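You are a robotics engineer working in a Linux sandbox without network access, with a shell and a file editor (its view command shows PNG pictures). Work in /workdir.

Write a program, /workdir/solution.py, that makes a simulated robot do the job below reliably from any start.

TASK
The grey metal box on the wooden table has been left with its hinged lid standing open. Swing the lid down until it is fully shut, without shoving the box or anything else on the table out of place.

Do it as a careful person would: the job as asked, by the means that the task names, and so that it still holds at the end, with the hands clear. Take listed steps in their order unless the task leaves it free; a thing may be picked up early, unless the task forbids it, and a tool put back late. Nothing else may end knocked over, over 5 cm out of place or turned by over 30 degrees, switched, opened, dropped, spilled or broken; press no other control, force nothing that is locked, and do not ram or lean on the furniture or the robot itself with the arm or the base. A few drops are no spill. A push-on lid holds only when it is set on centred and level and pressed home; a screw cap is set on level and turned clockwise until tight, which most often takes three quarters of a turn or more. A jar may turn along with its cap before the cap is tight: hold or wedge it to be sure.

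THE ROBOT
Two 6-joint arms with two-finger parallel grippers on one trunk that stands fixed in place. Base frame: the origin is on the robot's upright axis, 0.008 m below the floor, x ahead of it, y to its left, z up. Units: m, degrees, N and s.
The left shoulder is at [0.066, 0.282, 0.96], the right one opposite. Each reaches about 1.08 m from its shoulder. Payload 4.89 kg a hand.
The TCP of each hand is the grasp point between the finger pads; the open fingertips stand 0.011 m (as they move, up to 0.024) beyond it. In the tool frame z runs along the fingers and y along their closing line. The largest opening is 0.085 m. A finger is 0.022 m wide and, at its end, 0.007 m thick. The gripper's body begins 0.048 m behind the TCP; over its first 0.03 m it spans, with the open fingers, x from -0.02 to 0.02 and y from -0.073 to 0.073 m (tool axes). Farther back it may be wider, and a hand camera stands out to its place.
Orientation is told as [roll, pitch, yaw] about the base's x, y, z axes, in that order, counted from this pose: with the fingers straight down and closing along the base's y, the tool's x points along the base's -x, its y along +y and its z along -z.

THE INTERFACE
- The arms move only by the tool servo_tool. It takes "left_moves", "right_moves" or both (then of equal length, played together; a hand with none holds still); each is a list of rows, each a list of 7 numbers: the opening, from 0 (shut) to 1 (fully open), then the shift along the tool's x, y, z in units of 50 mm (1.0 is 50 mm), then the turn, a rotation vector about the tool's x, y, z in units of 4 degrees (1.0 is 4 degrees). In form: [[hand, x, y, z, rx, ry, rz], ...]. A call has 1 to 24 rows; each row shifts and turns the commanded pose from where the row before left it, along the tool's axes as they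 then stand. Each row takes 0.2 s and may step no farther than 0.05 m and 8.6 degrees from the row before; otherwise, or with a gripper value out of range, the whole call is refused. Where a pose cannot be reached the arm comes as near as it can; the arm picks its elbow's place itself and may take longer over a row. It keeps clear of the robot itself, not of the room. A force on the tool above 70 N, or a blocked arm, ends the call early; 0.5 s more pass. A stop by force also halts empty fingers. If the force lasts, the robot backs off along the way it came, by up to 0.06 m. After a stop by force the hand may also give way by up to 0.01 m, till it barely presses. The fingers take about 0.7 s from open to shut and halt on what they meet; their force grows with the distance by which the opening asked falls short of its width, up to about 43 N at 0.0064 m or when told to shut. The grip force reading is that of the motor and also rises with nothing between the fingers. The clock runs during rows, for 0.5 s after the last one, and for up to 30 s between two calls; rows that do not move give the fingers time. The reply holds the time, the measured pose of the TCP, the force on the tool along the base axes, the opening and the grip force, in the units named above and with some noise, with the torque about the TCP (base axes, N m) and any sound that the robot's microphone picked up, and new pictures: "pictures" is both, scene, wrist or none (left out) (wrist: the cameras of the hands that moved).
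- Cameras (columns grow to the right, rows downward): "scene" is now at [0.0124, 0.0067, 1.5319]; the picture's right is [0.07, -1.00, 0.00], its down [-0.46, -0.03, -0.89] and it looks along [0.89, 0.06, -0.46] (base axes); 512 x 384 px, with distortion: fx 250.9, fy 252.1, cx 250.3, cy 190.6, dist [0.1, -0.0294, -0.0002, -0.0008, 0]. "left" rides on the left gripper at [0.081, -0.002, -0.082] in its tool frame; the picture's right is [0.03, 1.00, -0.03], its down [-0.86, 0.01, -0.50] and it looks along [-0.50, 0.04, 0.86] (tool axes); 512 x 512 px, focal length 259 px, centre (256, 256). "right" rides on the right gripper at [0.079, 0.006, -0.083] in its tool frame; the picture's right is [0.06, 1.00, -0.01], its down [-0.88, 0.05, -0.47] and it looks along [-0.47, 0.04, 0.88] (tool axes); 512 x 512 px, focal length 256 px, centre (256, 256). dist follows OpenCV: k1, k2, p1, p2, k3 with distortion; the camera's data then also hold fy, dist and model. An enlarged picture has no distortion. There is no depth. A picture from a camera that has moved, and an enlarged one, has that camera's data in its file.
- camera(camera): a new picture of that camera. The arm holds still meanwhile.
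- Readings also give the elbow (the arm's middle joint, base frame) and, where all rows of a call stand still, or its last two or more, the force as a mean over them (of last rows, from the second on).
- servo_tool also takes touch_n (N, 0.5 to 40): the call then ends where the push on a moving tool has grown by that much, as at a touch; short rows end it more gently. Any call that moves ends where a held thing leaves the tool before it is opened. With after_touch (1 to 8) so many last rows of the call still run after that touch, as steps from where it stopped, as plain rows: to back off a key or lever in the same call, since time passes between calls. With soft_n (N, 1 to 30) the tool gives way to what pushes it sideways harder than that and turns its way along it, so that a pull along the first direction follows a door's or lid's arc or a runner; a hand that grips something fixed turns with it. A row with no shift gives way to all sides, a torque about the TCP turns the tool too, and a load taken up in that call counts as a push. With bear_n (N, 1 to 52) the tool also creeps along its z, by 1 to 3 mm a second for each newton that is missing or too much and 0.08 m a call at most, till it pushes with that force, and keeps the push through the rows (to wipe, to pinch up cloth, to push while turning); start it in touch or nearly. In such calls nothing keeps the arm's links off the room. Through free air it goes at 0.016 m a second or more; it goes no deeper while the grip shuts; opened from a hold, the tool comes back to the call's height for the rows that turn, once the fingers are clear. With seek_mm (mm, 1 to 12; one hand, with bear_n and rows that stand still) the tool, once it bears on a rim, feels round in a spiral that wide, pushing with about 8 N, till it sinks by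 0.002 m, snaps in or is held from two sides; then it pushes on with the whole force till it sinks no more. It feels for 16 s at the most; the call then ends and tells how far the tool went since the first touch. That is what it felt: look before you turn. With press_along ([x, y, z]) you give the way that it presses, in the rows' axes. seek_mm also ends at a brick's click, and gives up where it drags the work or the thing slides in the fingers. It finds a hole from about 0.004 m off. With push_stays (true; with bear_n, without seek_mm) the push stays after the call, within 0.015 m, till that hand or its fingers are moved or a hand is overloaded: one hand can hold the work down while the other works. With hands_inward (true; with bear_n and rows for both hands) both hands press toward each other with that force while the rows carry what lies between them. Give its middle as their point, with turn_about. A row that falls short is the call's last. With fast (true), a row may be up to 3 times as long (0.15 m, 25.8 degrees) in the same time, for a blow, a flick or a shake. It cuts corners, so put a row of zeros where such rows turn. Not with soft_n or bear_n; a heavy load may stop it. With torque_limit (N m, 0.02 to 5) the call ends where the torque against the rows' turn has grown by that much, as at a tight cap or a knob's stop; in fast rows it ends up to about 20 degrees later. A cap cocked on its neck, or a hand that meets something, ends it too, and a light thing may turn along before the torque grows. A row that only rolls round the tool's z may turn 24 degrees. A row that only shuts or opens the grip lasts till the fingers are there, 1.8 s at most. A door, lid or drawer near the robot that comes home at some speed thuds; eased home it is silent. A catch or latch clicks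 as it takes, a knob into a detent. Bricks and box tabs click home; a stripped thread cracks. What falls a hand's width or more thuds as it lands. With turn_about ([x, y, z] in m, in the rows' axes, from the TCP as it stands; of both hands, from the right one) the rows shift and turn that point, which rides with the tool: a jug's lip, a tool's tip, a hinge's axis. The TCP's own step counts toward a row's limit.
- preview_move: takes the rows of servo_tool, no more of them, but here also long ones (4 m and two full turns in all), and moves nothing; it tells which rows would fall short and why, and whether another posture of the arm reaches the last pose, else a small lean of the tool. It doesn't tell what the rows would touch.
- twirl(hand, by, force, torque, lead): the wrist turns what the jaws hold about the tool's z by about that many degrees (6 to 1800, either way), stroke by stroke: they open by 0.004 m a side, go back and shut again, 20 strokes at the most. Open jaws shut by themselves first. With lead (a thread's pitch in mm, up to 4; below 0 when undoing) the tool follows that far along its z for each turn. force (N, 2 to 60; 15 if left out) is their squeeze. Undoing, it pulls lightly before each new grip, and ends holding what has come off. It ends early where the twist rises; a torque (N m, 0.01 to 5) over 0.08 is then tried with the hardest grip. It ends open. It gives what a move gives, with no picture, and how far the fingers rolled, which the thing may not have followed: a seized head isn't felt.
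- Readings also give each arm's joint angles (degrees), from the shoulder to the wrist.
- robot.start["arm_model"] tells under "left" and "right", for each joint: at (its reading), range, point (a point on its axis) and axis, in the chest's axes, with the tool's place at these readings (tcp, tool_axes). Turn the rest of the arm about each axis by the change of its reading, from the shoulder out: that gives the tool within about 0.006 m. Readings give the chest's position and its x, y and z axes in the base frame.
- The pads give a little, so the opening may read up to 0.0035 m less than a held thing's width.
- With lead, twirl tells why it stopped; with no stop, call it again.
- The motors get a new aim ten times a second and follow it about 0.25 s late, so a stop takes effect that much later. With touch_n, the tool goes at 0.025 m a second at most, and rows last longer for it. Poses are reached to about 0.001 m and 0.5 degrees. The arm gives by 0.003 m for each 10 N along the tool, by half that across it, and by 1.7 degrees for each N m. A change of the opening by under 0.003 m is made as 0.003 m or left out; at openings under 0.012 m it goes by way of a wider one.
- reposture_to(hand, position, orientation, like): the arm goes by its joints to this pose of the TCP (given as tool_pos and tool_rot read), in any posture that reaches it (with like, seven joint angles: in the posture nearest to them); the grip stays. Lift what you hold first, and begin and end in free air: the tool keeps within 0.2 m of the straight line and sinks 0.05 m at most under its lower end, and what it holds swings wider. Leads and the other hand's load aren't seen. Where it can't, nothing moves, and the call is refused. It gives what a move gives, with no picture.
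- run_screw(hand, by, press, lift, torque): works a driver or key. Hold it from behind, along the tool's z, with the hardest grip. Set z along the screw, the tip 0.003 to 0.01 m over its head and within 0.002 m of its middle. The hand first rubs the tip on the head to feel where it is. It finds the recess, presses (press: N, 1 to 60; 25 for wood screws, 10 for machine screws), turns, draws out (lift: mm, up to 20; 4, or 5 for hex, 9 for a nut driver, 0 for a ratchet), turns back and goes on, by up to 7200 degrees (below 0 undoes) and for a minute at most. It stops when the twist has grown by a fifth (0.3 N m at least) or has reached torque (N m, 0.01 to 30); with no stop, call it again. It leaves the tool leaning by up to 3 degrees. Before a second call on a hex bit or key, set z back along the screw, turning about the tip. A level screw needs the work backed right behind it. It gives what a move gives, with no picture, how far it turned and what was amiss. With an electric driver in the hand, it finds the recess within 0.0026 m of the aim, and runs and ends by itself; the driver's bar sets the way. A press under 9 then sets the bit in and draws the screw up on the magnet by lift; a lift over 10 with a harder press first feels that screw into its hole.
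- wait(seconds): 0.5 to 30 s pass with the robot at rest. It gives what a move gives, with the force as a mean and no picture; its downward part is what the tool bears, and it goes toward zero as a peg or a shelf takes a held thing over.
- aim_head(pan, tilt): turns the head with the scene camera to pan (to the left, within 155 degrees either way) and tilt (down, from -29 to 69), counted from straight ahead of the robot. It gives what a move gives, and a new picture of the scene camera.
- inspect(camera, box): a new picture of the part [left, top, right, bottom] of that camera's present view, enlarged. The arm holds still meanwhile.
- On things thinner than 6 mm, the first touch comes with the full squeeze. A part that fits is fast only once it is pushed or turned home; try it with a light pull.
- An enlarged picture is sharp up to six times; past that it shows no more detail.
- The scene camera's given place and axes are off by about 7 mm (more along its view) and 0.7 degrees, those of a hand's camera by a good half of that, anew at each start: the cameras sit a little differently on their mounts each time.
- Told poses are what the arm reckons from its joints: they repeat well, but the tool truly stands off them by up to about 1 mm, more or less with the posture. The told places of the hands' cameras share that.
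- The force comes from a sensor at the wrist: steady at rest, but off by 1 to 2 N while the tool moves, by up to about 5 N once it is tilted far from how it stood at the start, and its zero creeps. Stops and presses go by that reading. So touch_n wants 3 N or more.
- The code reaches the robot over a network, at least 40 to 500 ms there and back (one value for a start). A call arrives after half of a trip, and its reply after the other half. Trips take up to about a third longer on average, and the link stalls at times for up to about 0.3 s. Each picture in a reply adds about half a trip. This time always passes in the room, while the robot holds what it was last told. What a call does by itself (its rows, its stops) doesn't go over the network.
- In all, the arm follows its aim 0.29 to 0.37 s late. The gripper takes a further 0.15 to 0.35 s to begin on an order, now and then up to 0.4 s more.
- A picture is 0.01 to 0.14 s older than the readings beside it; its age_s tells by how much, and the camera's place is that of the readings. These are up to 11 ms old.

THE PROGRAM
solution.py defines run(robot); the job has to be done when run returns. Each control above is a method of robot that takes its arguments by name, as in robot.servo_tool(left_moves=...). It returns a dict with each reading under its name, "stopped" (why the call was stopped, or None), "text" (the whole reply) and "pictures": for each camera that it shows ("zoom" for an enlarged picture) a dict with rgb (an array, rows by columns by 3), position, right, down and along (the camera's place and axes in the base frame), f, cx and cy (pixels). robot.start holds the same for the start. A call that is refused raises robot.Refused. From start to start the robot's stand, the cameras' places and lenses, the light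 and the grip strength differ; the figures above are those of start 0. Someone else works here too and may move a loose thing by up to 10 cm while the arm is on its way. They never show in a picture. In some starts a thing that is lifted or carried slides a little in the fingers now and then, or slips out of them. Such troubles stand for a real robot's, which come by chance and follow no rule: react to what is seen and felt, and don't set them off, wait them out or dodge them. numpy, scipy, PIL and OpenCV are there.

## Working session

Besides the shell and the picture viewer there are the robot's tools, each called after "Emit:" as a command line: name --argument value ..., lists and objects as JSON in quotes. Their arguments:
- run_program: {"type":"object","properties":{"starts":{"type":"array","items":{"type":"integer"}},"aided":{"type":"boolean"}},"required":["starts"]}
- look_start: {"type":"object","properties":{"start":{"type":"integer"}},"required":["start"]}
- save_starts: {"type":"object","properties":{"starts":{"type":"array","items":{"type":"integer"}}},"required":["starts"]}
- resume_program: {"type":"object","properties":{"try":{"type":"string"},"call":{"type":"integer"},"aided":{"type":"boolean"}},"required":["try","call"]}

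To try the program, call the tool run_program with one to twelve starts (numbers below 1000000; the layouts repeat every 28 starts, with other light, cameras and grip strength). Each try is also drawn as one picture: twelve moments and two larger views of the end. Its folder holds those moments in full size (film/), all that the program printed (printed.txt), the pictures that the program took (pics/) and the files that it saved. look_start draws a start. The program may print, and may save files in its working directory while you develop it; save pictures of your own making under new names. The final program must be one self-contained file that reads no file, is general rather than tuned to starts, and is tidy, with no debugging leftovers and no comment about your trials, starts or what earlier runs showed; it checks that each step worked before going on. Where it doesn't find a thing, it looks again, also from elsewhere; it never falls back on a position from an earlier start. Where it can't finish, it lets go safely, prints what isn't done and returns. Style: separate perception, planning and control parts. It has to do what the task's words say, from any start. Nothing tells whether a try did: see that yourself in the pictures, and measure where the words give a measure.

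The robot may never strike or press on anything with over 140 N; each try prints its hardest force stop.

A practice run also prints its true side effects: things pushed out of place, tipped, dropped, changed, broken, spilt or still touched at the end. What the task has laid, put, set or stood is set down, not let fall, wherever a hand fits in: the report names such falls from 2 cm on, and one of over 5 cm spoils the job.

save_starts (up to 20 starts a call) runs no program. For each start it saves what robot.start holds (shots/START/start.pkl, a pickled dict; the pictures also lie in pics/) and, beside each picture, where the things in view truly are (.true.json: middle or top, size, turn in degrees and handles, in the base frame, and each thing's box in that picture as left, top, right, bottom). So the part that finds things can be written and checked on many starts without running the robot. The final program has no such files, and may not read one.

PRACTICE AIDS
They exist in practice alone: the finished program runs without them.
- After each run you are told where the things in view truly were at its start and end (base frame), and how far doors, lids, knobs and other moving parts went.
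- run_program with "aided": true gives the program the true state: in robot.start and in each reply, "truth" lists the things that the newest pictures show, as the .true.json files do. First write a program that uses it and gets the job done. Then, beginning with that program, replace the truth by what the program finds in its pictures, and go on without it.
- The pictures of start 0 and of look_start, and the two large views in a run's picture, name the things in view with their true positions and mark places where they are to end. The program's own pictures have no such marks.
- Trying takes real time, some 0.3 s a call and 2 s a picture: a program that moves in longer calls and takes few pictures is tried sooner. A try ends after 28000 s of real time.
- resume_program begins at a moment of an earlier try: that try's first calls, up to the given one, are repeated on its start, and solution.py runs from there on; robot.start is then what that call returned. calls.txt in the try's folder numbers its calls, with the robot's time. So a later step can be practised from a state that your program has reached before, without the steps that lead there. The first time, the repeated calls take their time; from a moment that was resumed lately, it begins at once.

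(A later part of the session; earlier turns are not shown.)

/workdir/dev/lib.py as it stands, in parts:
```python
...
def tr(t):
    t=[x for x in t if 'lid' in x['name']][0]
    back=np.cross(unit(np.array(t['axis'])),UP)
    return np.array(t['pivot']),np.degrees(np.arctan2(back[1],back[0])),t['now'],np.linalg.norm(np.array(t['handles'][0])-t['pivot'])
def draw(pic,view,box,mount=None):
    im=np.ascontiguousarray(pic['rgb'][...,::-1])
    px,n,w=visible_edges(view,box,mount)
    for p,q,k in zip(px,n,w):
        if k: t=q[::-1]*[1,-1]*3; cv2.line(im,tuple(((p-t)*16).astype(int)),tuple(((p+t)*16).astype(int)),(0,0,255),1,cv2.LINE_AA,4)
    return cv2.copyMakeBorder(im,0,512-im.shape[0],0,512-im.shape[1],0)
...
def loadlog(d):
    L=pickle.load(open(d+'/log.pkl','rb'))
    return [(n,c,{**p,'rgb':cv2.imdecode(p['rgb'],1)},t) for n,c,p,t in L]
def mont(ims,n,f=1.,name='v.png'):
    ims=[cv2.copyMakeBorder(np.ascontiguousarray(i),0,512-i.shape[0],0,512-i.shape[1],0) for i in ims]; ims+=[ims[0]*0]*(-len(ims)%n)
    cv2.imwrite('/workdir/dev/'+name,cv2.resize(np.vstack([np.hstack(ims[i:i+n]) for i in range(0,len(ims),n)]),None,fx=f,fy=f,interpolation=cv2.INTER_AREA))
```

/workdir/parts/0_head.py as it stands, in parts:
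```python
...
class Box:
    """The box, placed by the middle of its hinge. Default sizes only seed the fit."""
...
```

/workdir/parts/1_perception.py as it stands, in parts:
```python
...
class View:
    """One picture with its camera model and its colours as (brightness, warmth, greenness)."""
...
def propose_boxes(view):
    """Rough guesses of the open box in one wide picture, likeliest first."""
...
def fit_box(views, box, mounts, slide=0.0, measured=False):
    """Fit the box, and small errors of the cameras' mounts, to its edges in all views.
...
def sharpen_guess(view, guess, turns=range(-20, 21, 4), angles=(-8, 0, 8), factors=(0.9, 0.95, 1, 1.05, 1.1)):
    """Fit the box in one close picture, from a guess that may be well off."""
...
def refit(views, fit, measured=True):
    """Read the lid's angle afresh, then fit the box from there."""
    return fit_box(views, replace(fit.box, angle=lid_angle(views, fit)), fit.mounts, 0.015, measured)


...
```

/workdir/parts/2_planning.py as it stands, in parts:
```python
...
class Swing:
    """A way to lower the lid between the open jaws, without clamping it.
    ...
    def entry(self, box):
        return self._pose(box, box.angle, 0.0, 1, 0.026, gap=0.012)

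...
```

```bash
cd /workdir && cat parts/2_planning.py parts/3_control.py; cat dev/wrap.py
```

```text
# ======================================================================================
# Planning
# ======================================================================================

HALF_OPENING = 0.0425
OPEN_TIP, SHUT_TIP = 0.011, 0.024  # fingertips beyond the TCP
FINGER_HALF_WIDTH, FINGER_THICKNESS = 0.011, 0.007
LID_CROWN = 0.007  # the lid's top stands this much proud of its walls
WRIST_CLEARANCE = 0.16  # of the wrist's axes over the table, to pass above things on it


@dataclass(frozen=True)
class Pose:
    position: np.ndarray
    axes: np.ndarray  # columns: the tool's x, y and z

    def shifted(self, offset):
        return Pose(self.position + offset, self.axes)

    def backed(self, distance):
        return self.shifted(-distance * self.axes[:, 2])


class Arm:
    """Closed-form kinematics of one arm, in the posture that it starts in."""

    def __init__(self, start, hand):
        model = start["arm_model"][hand]
        chest, chest_axes = np.array(start["chest position"]), np.array(start["chest axes"])
        points, tcp = (chest + np.array(model[key]) @ chest_axes for key in ("point", "tcp"))
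        axes = np.array(model["axis"]) @ chest_axes
        fingers = np.array(model["tool_axes"][2]) @ chest_axes
        wrist = points[5] + axes[5] * ((tcp - points[5]) @ axes[5])
        self.shoulder = points[0]
        self.span = sum(np.linalg.norm(np.cross(points[b] - points[a], axes[1])) for a, b in ((1, 3), (3, 4)))
        self.side_offset = (wrist - self.shoulder) @ axes[1]
        self.wrist_offset = (wrist - points[4]) @ unit(np.cross(fingers, axes[1]))
        self.hand_length = np.linalg.norm(tcp - wrist)
        self.roll_limit = model["range"][6][1]

    def _wrist(self, position, fingers):
        """The wrist's centre, the normal of the arm's plane and the wrist's middle axis."""
        centre = position - self.hand_length * fingers
        x, y, _ = centre - self.shoulder
        heading = np.arctan2(y, x) - np.arcsin(np.clip(self.side_offset / np.hypot(x, y), -1, 1))
        normal = np.array([-np.sin(heading), np.cos(heading), 0.0])
        return centre, normal, unit(np.cross(fingers, normal))

    def roll(self, pose):
        axis = self._wrist(pose.position, pose.axes[:, 2])[2]
        return np.degrees(np.arctan2(axis @ pose.axes[:, 1], -axis @ pose.axes[:, 0]))

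    def pose(self, position, fingers, roll):
        axis = self._wrist(position, fingers)[2]
        x = -axis * cos(roll) - np.cross(fingers, axis) * sin(roll)
        return Pose(position, np.c_[x, np.cross(fingers, x), fingers])

    def spare_reach(self, pose, table_height):
        """How much reach is left at this pose; negative where it can't or shouldn't be taken."""
        centre, normal, axis = self._wrist(pose.position, pose.axes[:, 2])
        forearm_end = centre - self.wrist_offset * axis - self.side_offset * normal
        if (abs(self.roll(pose)) > self.roll_limit - 8 or abs(normal @ pose.axes[:, 2]) > cos(30)
                or min(centre[2], forearm_end[2]) < table_height + WRIST_CLEARANCE):
            return -1.0
        return self.span - np.linalg.norm(forearm_end - self.shoulder)

    def line(self, start, end, step=0.03, turn=6.0):
        """Poses along a straight line on which the last joint turns evenly, within its range."""
        rolls = self.roll(start), self.roll(end)
        swing = np.degrees(np.arccos(np.clip(start.axes[:, 2] @ end.axes[:, 2], -1, 1)))
        count = 1 + int(max(np.linalg.norm(end.position - start.position) / step,
                            np.hypot(swing, rolls[1] - rolls[0]) / turn))
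        return [self.pose(blend(start.position, end.position, share),
                          unit(blend(start.axes[:, 2], end.axes[:, 2], share)), blend(*rolls, share))
                for share in np.arange(1, count + 1) / count]


def blend(start, end, share):
    return start + (end - start) * share


def viewing_pose(arm, hand, target, offset, roll):
    """The hand at `offset` from the target and pointing at it, both mirrored for the right hand."""
    offset = np.multiply(offset, [1, HANDS[hand], 1])
    return arm.pose(target + offset, unit(-offset), roll * HANDS[hand])


def leaning_axes(box, elevation, lean, camera_side):
    """Tool axes with the jaws square to the hinge.

    Seen along the hinge the hand stands like a lid open by `elevation`; out of that plane
    it leans by `lean`. `camera_side` is the end of the hinge that its camera points to.
    """
    outward, along, normal = box.axes(elevation)
    z = -(outward * cos(lean) + along * sin(lean))
    y = camera_side * normal
    return np.c_[np.cross(y, z), y, z]


@dataclass(frozen=True)
class Swing:
    """A way to lower the lid between the open jaws, without clamping it.

    The outer pad draws the lid over its balance point, the inner pad then carries it down.
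    """
    hand: str
    camera_side: float
    place: float  # along the free edge, from its middle
    first_elevation: float
    first_lean: float
    last_elevation: float
    last_lean: float

    def _pose(self, box, angle, progress, pad, overlap, gap=0.0):
        """The outer (1) or inner (-1) pad at the free edge, its tip `overlap` past it."""
        elevation = blend(self.first_elevation, self.last_elevation, progress)
        axes = leaning_axes(box, elevation, blend(self.first_lean, self.last_lean, progress), self.camera_side)
        edge = box.point([box.length, self.place, box.thickness + LID_CROWN if pad > 0 else 0.0], angle)
        return Pose(edge + (overlap - OPEN_TIP) * axes[:, 2] - pad * (HALF_OPENING - gap) * box.axes(elevation)[2], axes)

    def entry(self, box):
        return self._pose(box, box.angle, 0.0, 1, 0.026, gap=0.012)

    def draw(self, box, count=10):
        """The pad creeps outward, so that its friction helps rather than wedges the lid."""
        return [self._pose(box, blend(box.angle, 0.7 * box.angle, share), 0.3 * share, 1, blend(0.026, 0.021, share))
                for share in np.linspace(0, 1, count)]

    def lower(self, box, count=12):
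        """Down to where the inner finger just clears the rim."""
        overlap = 0.016
        under = ((overlap * cos(self.last_lean) + FINGER_HALF_WIDTH * abs(sin(self.last_lean)))
                 * sin(self.last_elevation) + FINGER_THICKNESS * cos(self.last_elevation))
        last = np.degrees(np.arcsin((under + 0.005) / box.length))
        first = max(0.7 * box.angle - 25.0, last)
        return [self._pose(box, blend(first, last, share), blend(0.35, 1, share), -1, blend(0.022, overlap, share))
                for share in np.linspace(0, 1, count)]

    def exit(self, box):
        """Level and away from the hinge: the lid slides down the sloping pad onto its rim."""
        return self.lower(box, 2)[-1].shifted(0.035 * box.axes(0.0)[0])


def plan_swing(arms, box):
    """The reachable swing that meets the lid most squarely, or None."""
    table = box.z - box.height
    options = []
    for hand, camera_side, share in product(HANDS, (1, -1), (0.3, -0.3)):
        def spare(poses):
            return min(arms[hand].spare_reach(pose, table) for pose in poses)

        entries = []
        for slant, lean in product(range(15, 61, 5), range(-40, 41, 10)):
            swing = Swing(hand, camera_side, share * box.width, max(box.angle - slant, 45), lean, 0, 0)
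            room = spare([swing.entry(box)])
            if room > 0.006 and lean * camera_side <= 0:
                entries.append((slant + 0.3 * abs(lean) + 0.15 / room, swing))
        if not entries:
            continue
        cost, entry = min(entries, key=lambda option: option[0])
        for elevation, lean in product((40, 50), range(-30, 31, 15)):
            swing = replace(entry, last_elevation=elevation, last_lean=lean)
            if lean * camera_side <= 0 and spare([*swing.draw(box, 4), *swing.lower(box, 4), swing.exit(box)]) > 0.006:
                toward_shoulder = unit(arms[hand].shoulder - box.hinge) @ -swing.exit(box).axes[:, 2]
                options.append((cost + 0.5 * elevation + 0.1 * abs(lean) - 15 * toward_shoulder, swing))
    return min(options, key=lambda option: option[0])[1] if options else None


def plan_press(arm, box, near_pose):
    """Poses of the shut fingers from above the lid's front, along its arc, to just past shut."""
    def poses(axes):
        angles = np.linspace(box.angle + 12.0, -4.0, 3 + int(max(box.angle, 0) / 5))
        return [Pose(box.point([box.length - 0.025, 0.0, box.thickness + LID_CROWN], angle), axes).backed(SHUT_TIP)
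                for angle in angles]

    options = [leaning_axes(box, elevation, lean, side)
               for elevation, lean, side in product((90, 80, 70, 60), range(-30, 31, 10), (1, -1))]
    options.sort(key=lambda axes: axes[2, 2] - 0.01 * np.trace(axes.T @ near_pose.axes))
    for axes in options:
        if all(arm.spare_reach(pose, box.z - box.height) > 0.03 for pose in poses(axes)):
            return poses(axes)
    return None


# ======================================================================================
# Control
# ======================================================================================

ROW_SHIFT, ROW_TURN, ROWS_PER_CALL = 0.05, 4.0, 24
FINGERS_DOWN = np.diag([-1.0, 1.0, -1.0])
HEAD_AIMS = ((0, 33), (25, 38), (-25, 38), (0, 55))  # pan, tilt
NEAR_VIEW, FAR_VIEW = (-0.26, 0.24, 0.35), (-0.38, 0.42, 0.36)  # of a hand, from the box
VIEW_ROLLS = (40, -120)  # views at two rolls cancel the error of a hand camera's mount
SHUT_ANGLE = 2.0  # the least opening that the cameras tell from none
PRESS_ANGLE = 60.0  # a lid that is less open is pushed down from above
ATTEMPTS = 5


class Trouble(Exception):
    """A step did not work."""


class Rig:
    """The robot in terms of poses and views."""

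    def __init__(self, robot):
        self.robot = robot
        self.arms = {hand: Arm(robot.start, hand) for hand in HANDS}
        self.readings = robot.start
        self.opening = dict.fromkeys(HANDS, 1.0)
        self.clicked = False

    def pose(self, hand):
        turn = Rotation.from_euler("xyz", self.readings[f"{hand}_tool_rot"], degrees=True)
        return Pose(np.array(self.readings[f"{hand}_tool_pos"], float), turn.as_matrix() @ FINGERS_DOWN)

    def _rows(self, hand, poses, step):
        rows, last = [], self.pose(hand)
        for pose in poses:
            shift = pose.position - last.position
            turn = Rotation.from_matrix(last.axes.T @ pose.axes).as_rotvec(degrees=True)
            count = 1 + int(max(np.linalg.norm(shift) / step, np.linalg.norm(turn) / 8.0))
            for done in range(count):
                axes = last.axes @ Rotation.from_rotvec(turn * done / count, degrees=True).as_matrix()
                rows.append(np.r_[self.opening[hand], shift @ axes / count / ROW_SHIFT, turn / count / ROW_TURN].tolist())
            last = pose
        return rows

    def _call(self, control, **arguments):
        reply = getattr(self.robot, control)(**arguments)
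        self.readings = {**self.readings, **reply}
        self.clicked |= "click" in str(reply.get("heard", ""))
        return reply

    def follow(self, paths, step=0.04, **options):
        """Move hands through their lists of poses. Returns why they stopped early, or None."""
        rows = {hand: self._rows(hand, poses, step) for hand, poses in paths.items()}
        total = max(map(len, rows.values()))
        for hand in rows:
            rows[hand] += [[self.opening[hand]] + [0.0] * 6] * (total - len(rows[hand]))
        for first in range(0, total, ROWS_PER_CALL):
            moves = {f"{hand}_moves": rows[hand][first:first + ROWS_PER_CALL] for hand in rows}
            stopped = self._call("servo_tool", **moves, **options)["stopped"]
            if stopped:
                return stopped
        return None

    def distance(self, hand, pose):
        return np.linalg.norm(self.pose(hand).position - pose.position)

    def travel(self, targets):
        """Move hands through free air, and check that they arrive."""
        stopped = self.follow({hand: self.arms[hand].line(self.pose(hand), pose) + [pose]
                               for hand, pose in targets.items()})
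        for hand, pose in targets.items():
            if stopped or self.distance(hand, pose) > 0.015:
                raise Trouble(f"the {hand} hand did not get where it was sent ({stopped or 'it fell short'})")

    def feel_along(self, hand, poses, force, relief=np.zeros(3), tries=1):
        """Go slowly through the poses. At a touch, shift the rest by `relief` and go on.

        Returns the whole shift, or None where the way stayed blocked.
        """
        for touches in range(tries):
            if not self.follow({hand: poses}, step=0.008, touch_n=force):
                return touches * relief if self.distance(hand, poses[-1]) < 0.008 else None
            nearest = int(np.argmin([self.distance(hand, pose) for pose in poses]))
            poses = [pose.shifted(relief) for pose in poses[min(nearest + 1, len(poses) - 1):]]
        return None

    def rest(self, seconds):
        self._call("wait", seconds=seconds)

    def aim_head(self, pan, tilt):
        return View("scene", self._call("aim_head", pan=pan, tilt=tilt)["pictures"]["scene"])

    def view(self, camera):
        return View(camera, self._call("camera", camera=camera)["pictures"][camera])

    def close_view(self, camera, point, radius=0.25):
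        """An enlarged view round a point; the whole view where the point lies outside it."""
        wide = self.view(camera)
        pixel, half = wide.project(point), radius * wide.scale_at(point)
        if not wide.contains(pixel, 10):
            return wide
        corners = np.clip([pixel - half, pixel + half], 0, wide.shape[::-1]).astype(int)
        return View(camera, self._call("inspect", camera=camera, box=corners.ravel().tolist())["pictures"]["zoom"])


class LidCloser:
    """The steps of the job, each with its check."""

    def __init__(self, rig):
        self.rig = rig
        self.fit = None      # the latest measurement of the box
        self.views = []      # the pictures that it rests on
        self.at_box = None   # the hand that is at the box, if any

    def attempt(self):
        self.survey(self.find())
        hand = self.swing_down() if self.fit.box.angle > PRESS_ANGLE else self.nearer_hand()
        self.press_home(hand)
        self.confirm_shut()

    def look_from(self, hands, target, offset, roll=VIEW_ROLLS[-1]):
        self.rig.travel({hand: viewing_pose(self.rig.arms[hand], hand, target, offset, roll) for hand in hands})

    def find(self):
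        """Find the box with the head camera; failing that, with the hands out of its way."""
        for hands_aside, aims in ((False, HEAD_AIMS[:1]), (True, HEAD_AIMS)):
            if hands_aside:
                self.rig.travel({hand: Pose(arm.shoulder + [0.42, 0.05 * HANDS[hand], 0.3], FINGERS_DOWN)
                                 for hand, arm in self.rig.arms.items()})
            for pan, tilt in aims:
                box = self.recognise(propose_boxes(self.rig.aim_head(pan, tilt)))
                if box:
                    return box
        raise Trouble("the box was not found")

    def recognise(self, guesses):
        """Check in enlarged pictures where the box was last seen, then the guesses."""
        if self.fit:
            fit = refit([self.rig.close_view("scene", self.fit.box.middle)], self.fit)
            if fit.support[0] > 0.85:
                return fit.box
        while guesses:
            place = guesses[0].middle
            view = self.rig.close_view("scene", place, 0.3)
            here = [guess for guess in guesses if np.linalg.norm(guess.middle - place) < 0.25]
            fit = max((sharpen_guess(view, guess) for guess in here[:4]), key=lambda fit: fit.evidence)
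            if fit.support[0] > 0.75:
                return fit.box
            guesses = [guess for guess in guesses if guess not in here]
        return None

    def survey(self, box):
        """Measure the box from the head and from both hands."""
        views = []
        for roll in VIEW_ROLLS:
            self.look_from(HANDS, box.middle, NEAR_VIEW, roll)
            views += [self.rig.close_view(camera, box.middle) for camera in MOUNT_SPREAD]
        self.measure(views, fit_box(views[-3:], box, {}, slide=0.06))

    def measure(self, views, guess):
        fit = fit_box(views, guess.box, guess.mounts, slide=0.025)
        DEV.fit(fit)
        if fit.support.min() < 0.6 or fit.support.mean() < 0.75:
            raise Trouble("the pictures do not agree on where the box is")
        self.fit, self.views = fit, views

    def nearer_hand(self):
        hand = "left" if self.fit.box.middle[1] > 0 else "right"
        self.look_from([other_hand(hand)], self.fit.box.middle, FAR_VIEW)
        return hand

    def watch(self, hand):
        """Views of the box from the head and from the hand that stands by."""
        return [self.rig.close_view(camera, self.fit.box.middle) for camera in ("scene", other_hand(hand))]

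    def swing_down(self):
        """Lower the lid between the jaws and let it onto its rim. Returns the hand used."""
        rig = self.rig
        swing = plan_swing(rig.arms, self.fit.box)
        print(swing.hand, np.round(astuple(swing)[1:], 2))  # DEV
        if swing is None:
            raise Trouble("the lid's edge is out of reach")
        hand = swing.hand
        self.look_from([other_hand(hand)], self.fit.box.middle, FAR_VIEW)
        rig.travel({hand: swing.entry(self.fit.box).backed(0.16)})
        self.check_in_place(self.watch(hand), self.fit.box)
        self.at_box = hand
        rig.travel({hand: swing.entry(self.fit.box).backed(0.08)})
        self.measure(self.views + [rig.view(hand)] + self.watch(hand), self.fit)
        box = self.fit.box

        if rig.feel_along(hand, [swing.entry(box).backed(0.06), swing.entry(box)], 5) is None:
            raise Trouble("the jaws did not get round the lid's edge")
        self.check_in_place(self.watch(hand), box)

        if rig.feel_along(hand, swing.draw(box), 8, 0.002 * UP, tries=6) is None:
            raise Trouble("the lid did not give way")
        views = self.watch(hand)
        drawn = replace(box, angle=lid_angle(views, self.fit))
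        self.check_in_place(views, drawn)
        if drawn.angle > 0.7 * box.angle + 10:
            raise Trouble("the lid did not follow the hand")

        rig.clicked = False
        lift = rig.feel_along(hand, swing.lower(box), 8, 0.003 * UP, tries=4)
        if lift is None or rig.feel_along(hand, [swing.exit(box).shifted(lift)], 8, 0.003 * UP, tries=3) is None:
            raise Trouble("the hand met something while lowering the lid")
        rig.rest(0.5)
        self.back_off()
        return hand

    def check_in_place(self, views, box):
        print('  in place', round(box.angle), np.round([support_for(view, box, self.fit.mounts) for view in views], 2))  # DEV
        if max(support_for(view, box, self.fit.mounts) for view in views) < 0.55:
            raise Trouble("the box is no longer where it was measured")

    def press_home(self, hand):
        """Press on the lid's front with shut fingers, harder as long as the catch has not clicked."""
        rig, box = self.rig, self.fit.box
        ajar = 0.0 if rig.clicked else 30.0 if box.angle > PRESS_ANGLE else box.angle
        poses = plan_press(rig.arms[hand], replace(box, angle=ajar), rig.pose(hand))
        if poses is None:
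            raise Trouble("the lid's top is out of reach")
        rig.opening[hand] = 0.0
        rig.travel({hand: poses[0].shifted(0.05 * UP)})
        self.at_box = hand
        if not rig.follow({hand: poses}, step=0.005, touch_n=10):
            raise Trouble("the fingers did not meet the lid")
        for force in (22, 40):
            if not rig.clicked:
                rig.follow({hand: [poses[-1].shifted(-0.01 * UP)]}, step=0.002, touch_n=force)
        print('  press', rig.clicked, np.round(rig.pose(hand).backed(-SHUT_TIP).position[2] - box.z - box.thickness, 4))  # DEV
        self.back_off()

    def back_off(self):
        """Take the hand that is at the box back along its fingers, then up."""
        hand, self.at_box = self.at_box, None
        if hand:
            clear = self.rig.pose(hand).backed(0.05)
            self.rig.follow({hand: [clear, clear.shifted(0.06 * UP)]}, step=0.012)
        self.rig.opening = dict.fromkeys(HANDS, 1.0)

    def confirm_shut(self):
        middle = replace(self.fit.box, angle=0.0).middle
        self.look_from(HANDS, self.fit.box.middle, NEAR_VIEW)
        fit = refit([self.rig.close_view(camera, middle) for camera in MOUNT_SPREAD], self.fit)
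        DEV.fit(fit)
        if fit.support.mean() < 0.6:
            raise Trouble("the shut box was not seen clearly")
        if fit.box.angle > SHUT_ANGLE:
            raise Trouble(f"the lid is still open by {fit.box.angle:.0f} degrees")
        shift = np.linalg.norm((fit.box.hinge - self.fit.box.hinge)[:2])
        print(f"The lid is shut; the box is seen {1000 * shift:.0f} mm from where it stood.")


def other_hand(hand):
    return "right" if hand == "left" else "left"


def run(robot):
    closer = LidCloser(Rig(robot))
    for _ in range(ATTEMPTS):
        try:
            closer.attempt()
            return
        except (Trouble, robot.Refused) as trouble:
            print(f"Backing off: {trouble}.")
            closer.back_off()
    print("Not done: the lid could not be shut, or not be seen to be shut.")


import pickle as _pk
class _Dev:
    def attach(s,robot):
        s.r=robot; s.start=robot.start; s.Refused=robot.Refused; s.truth=robot.start.get('truth'); s.log=[]; s.last=None; return s
    def lid(s):
        return next((x for x in s.truth or [] if 'lid' in x['name']),None)
    def fit(s,f):
        t=s.lid(); b=f.box
        print('FIT',np.round(astuple(b),3).tolist(),np.round(f.support,2),'err',np.round((b.hinge-t['pivot'])@b.axes(0).T*1000,1) if t else None)
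    def __getattr__(s,name):
        def call(**k):
            r=getattr(s.r,name)(**k)
            if r.get('truth') and r['pictures']: s.truth=r['truth']
            if name in('inspect','aim_head') or (name=='camera' and k['camera']!='scene'):
                for c,p in r['pictures'].items():
                    s.log.append((name,k.get('camera',c),{**p,'rgb':cv2.imencode('.png',p['rgb'])[1]},s.lid()))
            if name=='servo_tool' and ((VERBOSE and len(k)>1 and not('left_moves' in k and 'right_moves' in k)) or r['stopped'] or r.get('heard')):
                h='left' if 'left_moves' in k else 'right'
                print(' ',r['clock'],r[h+'_tool_pos'],r[h+'_wrist_force'],(r['stopped'] or '')[:110],r.get('heard',''))
            elif r.get('heard'): print('  heard in',name,r['heard'])
            t=s.lid()
            if t and VERBOSE and (t['now'],t['pivot'])!=s.last: s.last=(t['now'],t['pivot']); print('  TRUE',*s.last)
            return r
        return call
VERBOSE=0
DEV=_Dev(); _run=run
def run(robot):
    try: _run(DEV.attach(robot))
    finally: _pk.dump(DEV.log,open('log.pkl','wb'))
```

```bash
cd /workdir && cat dev/lib.py dev/t_seq.py dev/t_plan.py dev/t_coarse.py; ls runs dev
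```

```text
import glob,pickle,json,time,sys
for f in sorted(glob.glob('/workdir/parts/*.py')): exec(compile(open(f).read(),f,'exec'))
def tr(t):
    t=[x for x in t if 'lid' in x['name']][0]
    back=np.cross(unit(np.array(t['axis'])),UP)
    return np.array(t['pivot']),np.degrees(np.arctan2(back[1],back[0])),t['now'],np.linalg.norm(np.array(t['handles'][0])-t['pivot'])
def draw(pic,view,box,mount=None):
    im=np.ascontiguousarray(pic['rgb'][...,::-1])
    px,n,w=visible_edges(view,box,mount)
    for p,q,k in zip(px,n,w):
        if k: t=q[::-1]*[1,-1]*3; cv2.line(im,tuple(((p-t)*16).astype(int)),tuple(((p+t)*16).astype(int)),(0,0,255),1,cv2.LINE_AA,4)
    return cv2.copyMakeBorder(im,0,512-im.shape[0],0,512-im.shape[1],0)
np.set_printoptions(precision=3,suppress=True,linewidth=200)
def tbox(t): L=t[3]*.97; return Box(*t[0],t[1],t[2],L*1.47,L,L*.303,L*.152)
def shots():
    for i in sorted(int(p.split('/')[-1]) for p in glob.glob('/workdir/shots/*')):
        yield i,pickle.load(open(f'/workdir/shots/{i}/start.pkl','rb')),tr(json.load(open(f'/workdir/shots/{i}/pics/000_scene.true.json'))['things'])
def loadlog(d):
    L=pickle.load(open(d+'/log.pkl','rb'))
    return [(n,c,{**p,'rgb':cv2.imdecode(p['rgb'],1)},t) for n,c,p,t in L]
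def mont(ims,n,f=1.,name='v.png'):
    ims=[cv2.copyMakeBorder(np.ascontiguousarray(i),0,512-i.shape[0],0,512-i.shape[1],0) for i in ims]; ims+=[ims[0]*0]*(-len(ims)%n)
    cv2.imwrite('/workdir/dev/'+name,cv2.resize(np.vstack([np.hstack(ims[i:i+n]) for i in range(0,len(ims),n)]),None,fx=f,fy=f,interpolation=cv2.INTER_AREA))
from lib import *
def show(n,f,t):
    b=f.box; print('  ',n,np.round((b.hinge-t[0])@b.axes(0).T*1000,1),'yaw %.1f ang %.1f'%(b.yaw-t[1],b.angle),'%.3f'%(b.length/t[3]),np.round(f.support,2))
for d in sys.argv[1:]:
    L=loadlog(d); t=tr([L[0][3]]); V=lambda i:View(L[i][1],L[i][2]); print(d)
    g=propose_boxes(V(0)); v=V(1); m=max((sharpen_guess(v,x) for x in g[:3]),key=lambda f:f.evidence); show('m',m,t)
    I=(2,4,6,7,9,11); vs=[V(i) for i in I]
    f=fit_box(vs[3:],m.box,{},.06); show('3',f,t)
    f=fit_box(vs,f.box,f.mounts,.025); show('6',f,t)
    if '25' in d: mont([draw(L[i][2],v,f.box,f.mounts[v.camera]) for i,v in zip(I,vs)],3)
    f=refit(vs,f,False); show('r',f,t)
    Z=[i for i in range(12,len(L)) if L[i][0]=='inspect']
    if L[-1][3]['now']<1: show('shut',refit([V(i) for i in Z[-3:]],f),t)
    print('  ',[(L[i][3]['now'],float(lid_angle([V(i),V(j)],f))) for i,j in zip(Z,Z[1:]) if L[i][1]=='scene' and L[i][3]['now']<104][:5])
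from lib import *
for i,st,t in shots():
    if i>=28: break
    arms={h:Arm(st,h) for h in HANDS}; b=tbox(t); t0=time.time(); s=plan_swing(arms,b); a=arms[s.hand]
    P=[s.entry(b),*s.draw(b),*s.lower(b),s.exit(b)]
    pr=plan_press(a,replace(b,angle=0),P[-1])
    q=a.pose(P[0].position,P[0].axes[:,2],a.roll(P[0])); assert np.allclose(q.axes,P[0].axes)
    print(i,round(b.yaw),s.hand,np.array(astuple(s)[1:]),round(a.spare_reach(P[0],.79),3),[round(a.roll(p)) for p in (P[0],P[-1],pr[0])],P[-1].position,pr[0].axes[:,2],round(time.time()-t0,2))
from lib import *
for i,st,t in shots():
    t0=time.time(); v=View('scene',st['pictures']['scene']); P=propose_boxes(v)
    if not P or np.linalg.norm(P[0][0].hinge-t[0])>.055 or abs(P[0][0].yaw-t[1])>13:
        print(i,len(P),(np.round((P[0][0].hinge-t[0])*1000),[round(b.yaw-t[1]) for b in P[0]]) if P else None,round(time.time()-t0,2))
dev:
base.py
fit_0.png
fit_1.png
fit_10.png
fit_11.png
fit_12.png
fit_13.png
fit_14.png
fit_15.png
fit_17.png
fit_18.png
fit_2.png
fit_20.png
fit_21.png
fit_22.png
fit_25.png
fit_26.png
fit_27.png
fit_3.png
fit_4.png
fit_5.png
fit_6.png
fit_7.png
fit_8.png
fit_9.png
kin.py
lib.py
m_a.png
m_b.png
m_c.png
mont.py
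t_acc.py
t_coarse.py
t_col.py
t_fit.py
t_plan.py
t_seq.py
t_v.py
v.png
wrap.py

runs:
003_start4
004_start4
005_start0
005_start1
005_start10
005_start11
005_start2
005_start3
005_start4
005_start5
005_start6
005_start7
005_start8
005_start9
006_start12
006_start13
006_start14
006_start15
006_start17
006_start18
006_start20
006_start21
006_start22
006_start25
006_start26
006_start27
010_start0
010_start25
010_start4
011_start10
011_start18
011_start19
011_start22
011_start25
011_start26
011_start7
011_start8
```

View /workdir/dev/v.png

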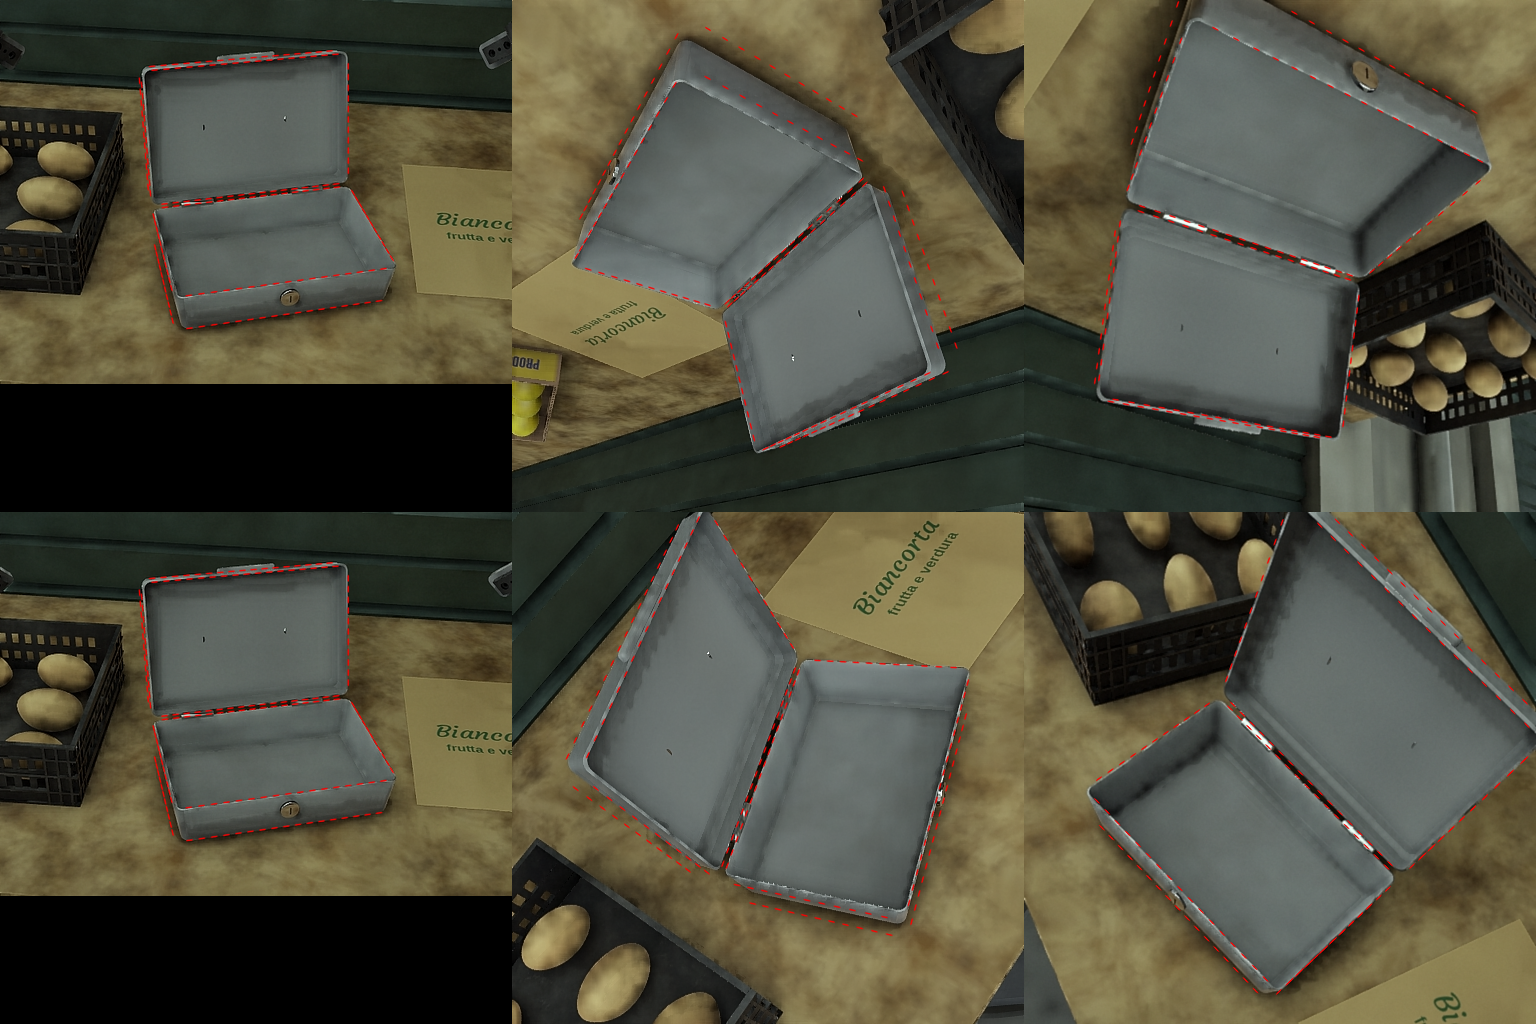

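```bash
cd /workdir && ls runs/011_start25; cat runs/011_start25/printed.txt | head -60; cat runs/010_start25/printed.txt; cd dev; python t_plan.py
```

```text
calls.txt
film
film.png
log.pkl
pics
printed.txt
solution.py
FIT [0.983, -0.041, 0.858, 12.099, 104.51, 0.271, 0.181, 0.051, 0.024] [0.94 0.78 0.98 0.94 0.91 1.  ] err [-3.8  3.  -5.5]
left [-1.    0.08 59.51 40.   40.   15.  ]
  in place 105 [0.95 0.76]
FIT [0.981, -0.044, 0.862, 12.371, 104.723, 0.266, 0.18, 0.049, 0.024] [0.96 0.96 1.   0.95 0.95 1.   0.94 0.97 0.97] err [-0.8  1.  -1.4]
  41.9 [1.0147, 0.0415, 1.0072] [-2.0, -1.3, -0.3] stopped in row 11 (left hand): the force on the tool changed by as much as was asked; the commanded pose now l 
Backing off: the jaws did not get round the lid's edge.
FIT [0.983, -0.042, 0.858, 12.127, 104.445, 0.271, 0.182, 0.051, 0.025] [0.91 0.8  0.98 0.91 0.9  1.  ] err [-4.   2.7 -5.4]
left [-1.    0.08 59.44 40.   40.   15.  ]
  in place 104 [0.95 0.9 ]
FIT [0.982, -0.042, 0.86, 12.232, 104.491, 0.268, 0.18, 0.05, 0.024] [0.92 0.85 0.99 0.92 0.9  1.   0.84 0.95 0.98] err [-2.4  2.2 -3.4]
  91.7 [1.0151, 0.0429, 1.0074] [-2.3, -0.9, 0.2] stopped in row 11 (left hand): the force on the tool changed by as much as was asked; the commanded pose now l 
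Backing off: the jaws did not get round the lid's edge.
FIT [0.983, -0.042, 0.858, 12.054, 104.455, 0.27, 0.181, 0.051, 0.024] [0.94 0.8  0.99 0.94 0.93 1.  ] err [-3.2  2.8 -4.8]
left [-1.    0.08 59.45 40.   40.   15.  ]
  in place 104 [0.96 0.84]
FIT [0.98, -0.044, 0.862, 12.348, 104.831, 0.266, 0.179, 0.049, 0.024] [0.97 0.93 1.   0.98 0.92 1.   0.92 0.98 0.97] err [-0.6  1.1 -1.4]
  142.3 [1.0152, 0.0415, 1.007] [-1.9, -0.7, 0.9] stopped in row 11 (left hand): the force on the tool changed by as much as was asked; the commanded pose now l 
Backing off: the jaws did not get round the lid's edge.
FIT [0.983, -0.041, 0.857, 12.032, 104.423, 0.271, 0.182, 0.051, 0.025] [0.91 0.8  0.96 0.91 0.9  0.99] err [-4.1  2.7 -5.5]
left [-1.    0.08 59.42 40.   40.   15.  ]
  in place 104 [0.95 0.89]
FIT [0.982, -0.043, 0.86, 12.195, 104.491, 0.268, 0.18, 0.05, 0.024] [0.92 0.86 0.98 0.91 0.9  1.   0.87 0.96 0.97] err [-2.4  2.  -3.3]
  192.2 [1.0151, 0.0436, 1.0075] [-1.7, -1.7, 0.6] stopped in row 11 (left hand): the force on the tool changed by as much as was asked; the commanded pose now l 
Backing off: the jaws did not get round the lid's edge.
FIT [0.984, -0.042, 0.858, 12.031, 104.37, 0.271, 0.182, 0.051, 0.025] [0.92 0.75 0.98 0.93 0.9  0.98] err [-4.2  2.6 -5.4]
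left [-1.    0.08 59.37 40.   40.   15.  ]
  in place 104 [0.95 0.88]
FIT [0.981, -0.044, 0.861, 12.361, 104.768, 0.266, 0.18, 0.049, 0.024] [0.94 0.96 1.   0.93 0.92 1.   0.93 0.97 0.97] err [-1.2  0.9 -1.6]
  242.3 [1.0158, 0.0411, 1.0079] [-2.1, -1.7, 0.2] stopped in row 11 (left hand): the force on the tool changed by as much as was asked; the commanded pose now l 
Backing off: the jaws did not get round the lid's edge.
Not done: the lid could not be shut, or not be seen to be shut.
  TRUE 105.0 [0.98, -0.045, 0.863]
FIT [0.983, -0.042, 0.858, 11.95, 104.919, 0.271, 0.182, 0.057, 0.025] [0.91 0.78 0.97 0.92 0.94] err [-3.8  2.7 -5.2]
Swing(hand='left', camera_side=-1, place=np.float64(0.08141146940712099), first_elevation=np.float64(59.919187698026306), first_lean=40, last_elevation=40, last_lean=15)
  seen 104.0 drift 0.0028
  37.5 [1.0147, 0.0412, 1.0076] [-2.5, 0.0, -0.1] stopped in row 16 (left hand): the force on the tool changed by as much as was asked; the commanded pose now l 
  seen 104.0 drift 0.0028
  42.2 [1.0114, 0.041, 1.0057] [-0.8, 0.0, -0.5] stopped in row 3 (left hand): the force on the tool changed by as much as was asked; the commanded pose now li 
  44.6 [0.9881, 0.0349, 1.0089] [-0.2, 0.6, -0.4] stopped in row 7 (left hand): the force on the tool changed by as much as was asked; the commanded pose now li 
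  TRUE 101.4 [0.98, -0.045, 0.863]
  seen 101.0 drift 0.0028
  57.8 [0.8203, 0.006, 0.9091] [-2.0, -1.5, -2.2]  
  TRUE 6.2 [0.98, -0.045, 0.863]
  seen 6.0 drift 0.0028
  63.8 [0.7859, -0.0017, 0.91] [-0.4, -1.2, 0.5]  click
  TRUE -0.0 [0.98, -0.045, 0.863]
  seen 0.0 drift 0.0280
  seen 0.0 drift 0.0000
  80.8 [0.8278, -0.0706, 0.9186] [-0.4, -0.1, 1.2] stopped in row 17 (left hand): the force on the tool changed by as much as was asked; the commanded pose now l 
  tip over lid top 0.0130
  83.0 [0.8273, -0.0705, 0.9184] [-0.4, -0.3, 1.8] stopped in row 4 (left hand): the force on the tool changed by as much as was asked; the commanded pose now li 
  tip over lid top 0.0128
  85.4 [0.8269, -0.0706, 0.9185] [-0.2, -0.4, 1.9] stopped in row 5 (left hand): the force on the tool changed by as much as was asked; the commanded pose now li 
  tip over lid top 0.0129
  88.0 [0.8266, -0.0705, 0.9185] [0.2, -0.3, 1.7] stopped in row 6 (left hand): the force on the tool changed by as much as was asked; the commanded pose now li 
  tip over lid top 0.0129
FIT [0.981, -0.04, 0.858, 12.277, -0.074, 0.27, 0.181, 0.058, 0.024] [0.97 0.79 0.84] err [-2.1  4.7 -4.7]
0 -29 right [  1.     -0.071  90.    -40.     40.    -15.   ] 0.033 [134, 132, 142] [0.777 0.061 0.912] [ 0.164  0.3   -0.94 ] 0.14
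1 45 left [-1.     0.074 90.    10.    40.    15.   ] 0.032 [-137, -141, -153] [0.772 0.078 0.907] [ 0.123  0.123 -0.985] 0.11
2 17 left [-1.     0.072 90.    40.    40.    15.   ] 0.032 [-112, -113, -125] [0.763 0.081 0.897] [ 0.  0. -1.] 0.13
3 33 left [-1.    0.07 90.   20.   40.   15.  ] 0.044 [-132, -134, -147] [0.746 0.008 0.911] [ 0.145  0.095 -0.985] 0.15
4 -66 right [-1.    -0.079 90.     0.    40.     0.   ] 0.069 [-18, 18, -4] [0.738 0.017 0.898] [ 0.158  0.071 -0.985] 0.13
5 -61 right [-1.    -0.077 90.     0.    40.     0.   ] 0.05 [-22, 11, -8] [0.74  0.011 0.909] [ 0.152  0.083 -0.985] 0.13
6 11 left [-1.     0.077 90.    40.    40.    15.   ] 0.025 [-110, -112, -124] [0.719 0.033 0.899] [ 0.  0. -1.] 0.15
7 55 left [-1.     0.072 90.    10.    40.    30.   ] 0.053 [-153, -148, -166] [ 0.766 -0.023  0.911] [ 0.142 -0.1   -0.985] 0.13
8 56 left [-1.     0.072 90.    10.    40.    30.   ] 0.041 [-155, -149, 13] [ 0.781 -0.037  0.904] [ 0.284 -0.191 -0.94 ] 0.13
9 12 left [-1.     0.071 90.    40.    40.     0.   ] 0.02 [-98, -107, -113] [0.771 0.197 0.895] [ 0.  0. -1.] 0.12
10 5 right [ 1.    -0.075 65.     0.    40.     0.   ] 0.027 [94, 95, 101] [ 0.759 -0.159  0.898] [ 0.  0. -1.] 0.13
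11 29 left [-1.     0.079 90.    30.    40.    15.   ] 0.043 [-121, -124, -136] [0.754 0.1   0.913] [ 0.  0. -1.] 0.11
12 14 left [-1.     0.074 85.    40.    40.    15.   ] 0.022 [-110, -112, -124] [0.764 0.063 0.903] [ 0.  0. -1.] 0.13
13 18 left [-1.     0.076 90.    40.    40.    15.   ] 0.024 [-105, -108, -120] [0.767 0.18  0.91 ] [ 0.  0. -1.] 0.11
14 -12 right [  1.     -0.079  70.    -40.     40.    -15.   ] 0.024 [108, 111, 124] [ 0.777 -0.055  0.902] [ 0.17  -0.036 -0.985] 0.11
15 9 left [-1.    0.07 80.   40.   40.   15.  ] 0.029 [-103, -106, -117] [0.775 0.09  0.902] [ 0.  0. -1.] 0.13
16 20 left [-1.     0.076 90.    40.    40.    15.   ] 0.022 [-123, -123, -133] [ 0.751 -0.017  0.914] [ 0.061 -0.163 -0.985] 0.14
17 20 left [-1.    0.07 90.   20.   40.   15.  ] 0.036 [-113, -115, -126] [0.737 0.115 0.902] [ 0.  0. -1.] 0.14
18 -7 right [  1.     -0.075  65.    -20.     40.      0.   ] 0.02 [97, 102, 109] [ 0.801 -0.186  0.915] [ 0. -0. -1.] 0.11
19 -5 left [-1.    0.07 60.   10.   40.    0.  ] 0.019 [-93, -96, -102] [0.799 0.13  0.912] [ 0. -0. -1.] 0.13
20 38 left [-1.     0.074 90.    30.    40.    15.   ] 0.049 [-140, -142, -151] [ 0.771 -0.048  0.903] [ 0.211 -0.269 -0.94 ] 0.12
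21 -29 right [  1.     -0.078  90.    -40.     40.    -15.   ] 0.026 [126, 126, 137] [ 0.79  -0.052  0.919] [ 0.085  0.151 -0.985] 0.11
22 23 left [-1.    0.08 90.   40.   40.   15.  ] 0.047 [-124, -125, -139] [0.731 0.004 0.907] [ 0.159  0.069 -0.985] 0.14
23 -23 right [  1.     -0.069  90.    -30.     40.    -15.   ] 0.035 [126, 126, 140] [0.744 0.026 0.902] [ 0.159 -0.069 -0.985] 0.15
24 27 left [-1.     0.072 90.    40.    40.    15.   ] 0.028 [-128, -126, -138] [0.792 0.003 0.902] [ 0.231 -0.078 -0.97 ] 0.11
25 13 left [-1.     0.079 60.    40.    40.    15.   ] 0.016 [-110, -114, -126] [ 0.786 -0.009  0.915] [ 0.205 -0.132 -0.97 ] 0.11
26 -46 right [  1.     -0.077  90.    -10.     40.    -30.   ] 0.032 [143, 138, 156] [0.747 0.003 0.914] [ 0.125  0.121 -0.985] 0.14
27 -59 right [-1.    -0.069 90.     0.    40.     0.   ] 0.031 [-18, 12, -7] [0.746 0.076 0.895] [ 0.149  0.09  -0.985] 0.15
```

```bash
cd /workdir/dev && cat > t_a.py <<'E'
from lib import *
b=Box(0.98,-0.045,0.863,12.5,105,0.266,0.179,0.049,0.024)
s=Swing('left',-1,0.08,59.5,40,40,15)
e=s.entry(b); p=np.array([1.0147,0.0415,1.0072]); print('short of entry',(p-e.position)@e.axes)
ims=[]
for d in ['010_start0','010_start4','011_start26','011_start19']:
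    L=loadlog('../runs/'+d); t=tr([L[0][3]]); V=lambda i:View(L[i][1],L[i][2])
    g=propose_boxes(V(0)); v=V(1); m=max((sharpen_guess(v,x) for x in g[:3]),key=lambda f:f.evidence)
    I=(2,4,6,7,9,11) if d[2]=='1' else None
    if I is None:
        print([(i,l[0],l[1]) for i,l in enumerate(L[:12])]); continue
    vs=[V(i) for i in I]
    f=fit_box(vs[3:],m.box,{},.06); f=fit_box(vs,f.box,f.mounts,.025); f=refit(vs,f,False)
    Z=[i for i in range(12,len(L)) if L[i][0]=='inspect']
    ims+=[draw(L[i][2],V(i),replace(f.box,angle=0),f.mounts[L[i][1]]) for i in Z[-3:]]
mont(ims,3)
E
python t_a.py
```

```text
short of entry [-0.001  0.    -0.009]
[(0, 'aim_head', 'scene'), (1, 'inspect', 'scene'), (2, 'inspect', 'scene'), (3, 'camera', 'left'), (4, 'inspect', 'left'), (5, 'camera', 'right'), (6, 'inspect', 'right'), (7, 'inspect', 'scene'), (8, 'camera', 'left'), (9, 'inspect', 'left'), (10, 'camera', 'right'), (11, 'inspect', 'right')]
[(0, 'aim_head', 'scene'), (1, 'inspect', 'scene'), (2, 'inspect', 'scene'), (3, 'camera', 'left'), (4, 'inspect', 'left'), (5, 'camera', 'right'), (6, 'inspect', 'right'), (7, 'inspect', 'scene'), (8, 'camera', 'left'), (9, 'inspect', 'left'), (10, 'camera', 'right'), (11, 'inspect', 'right')]
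```

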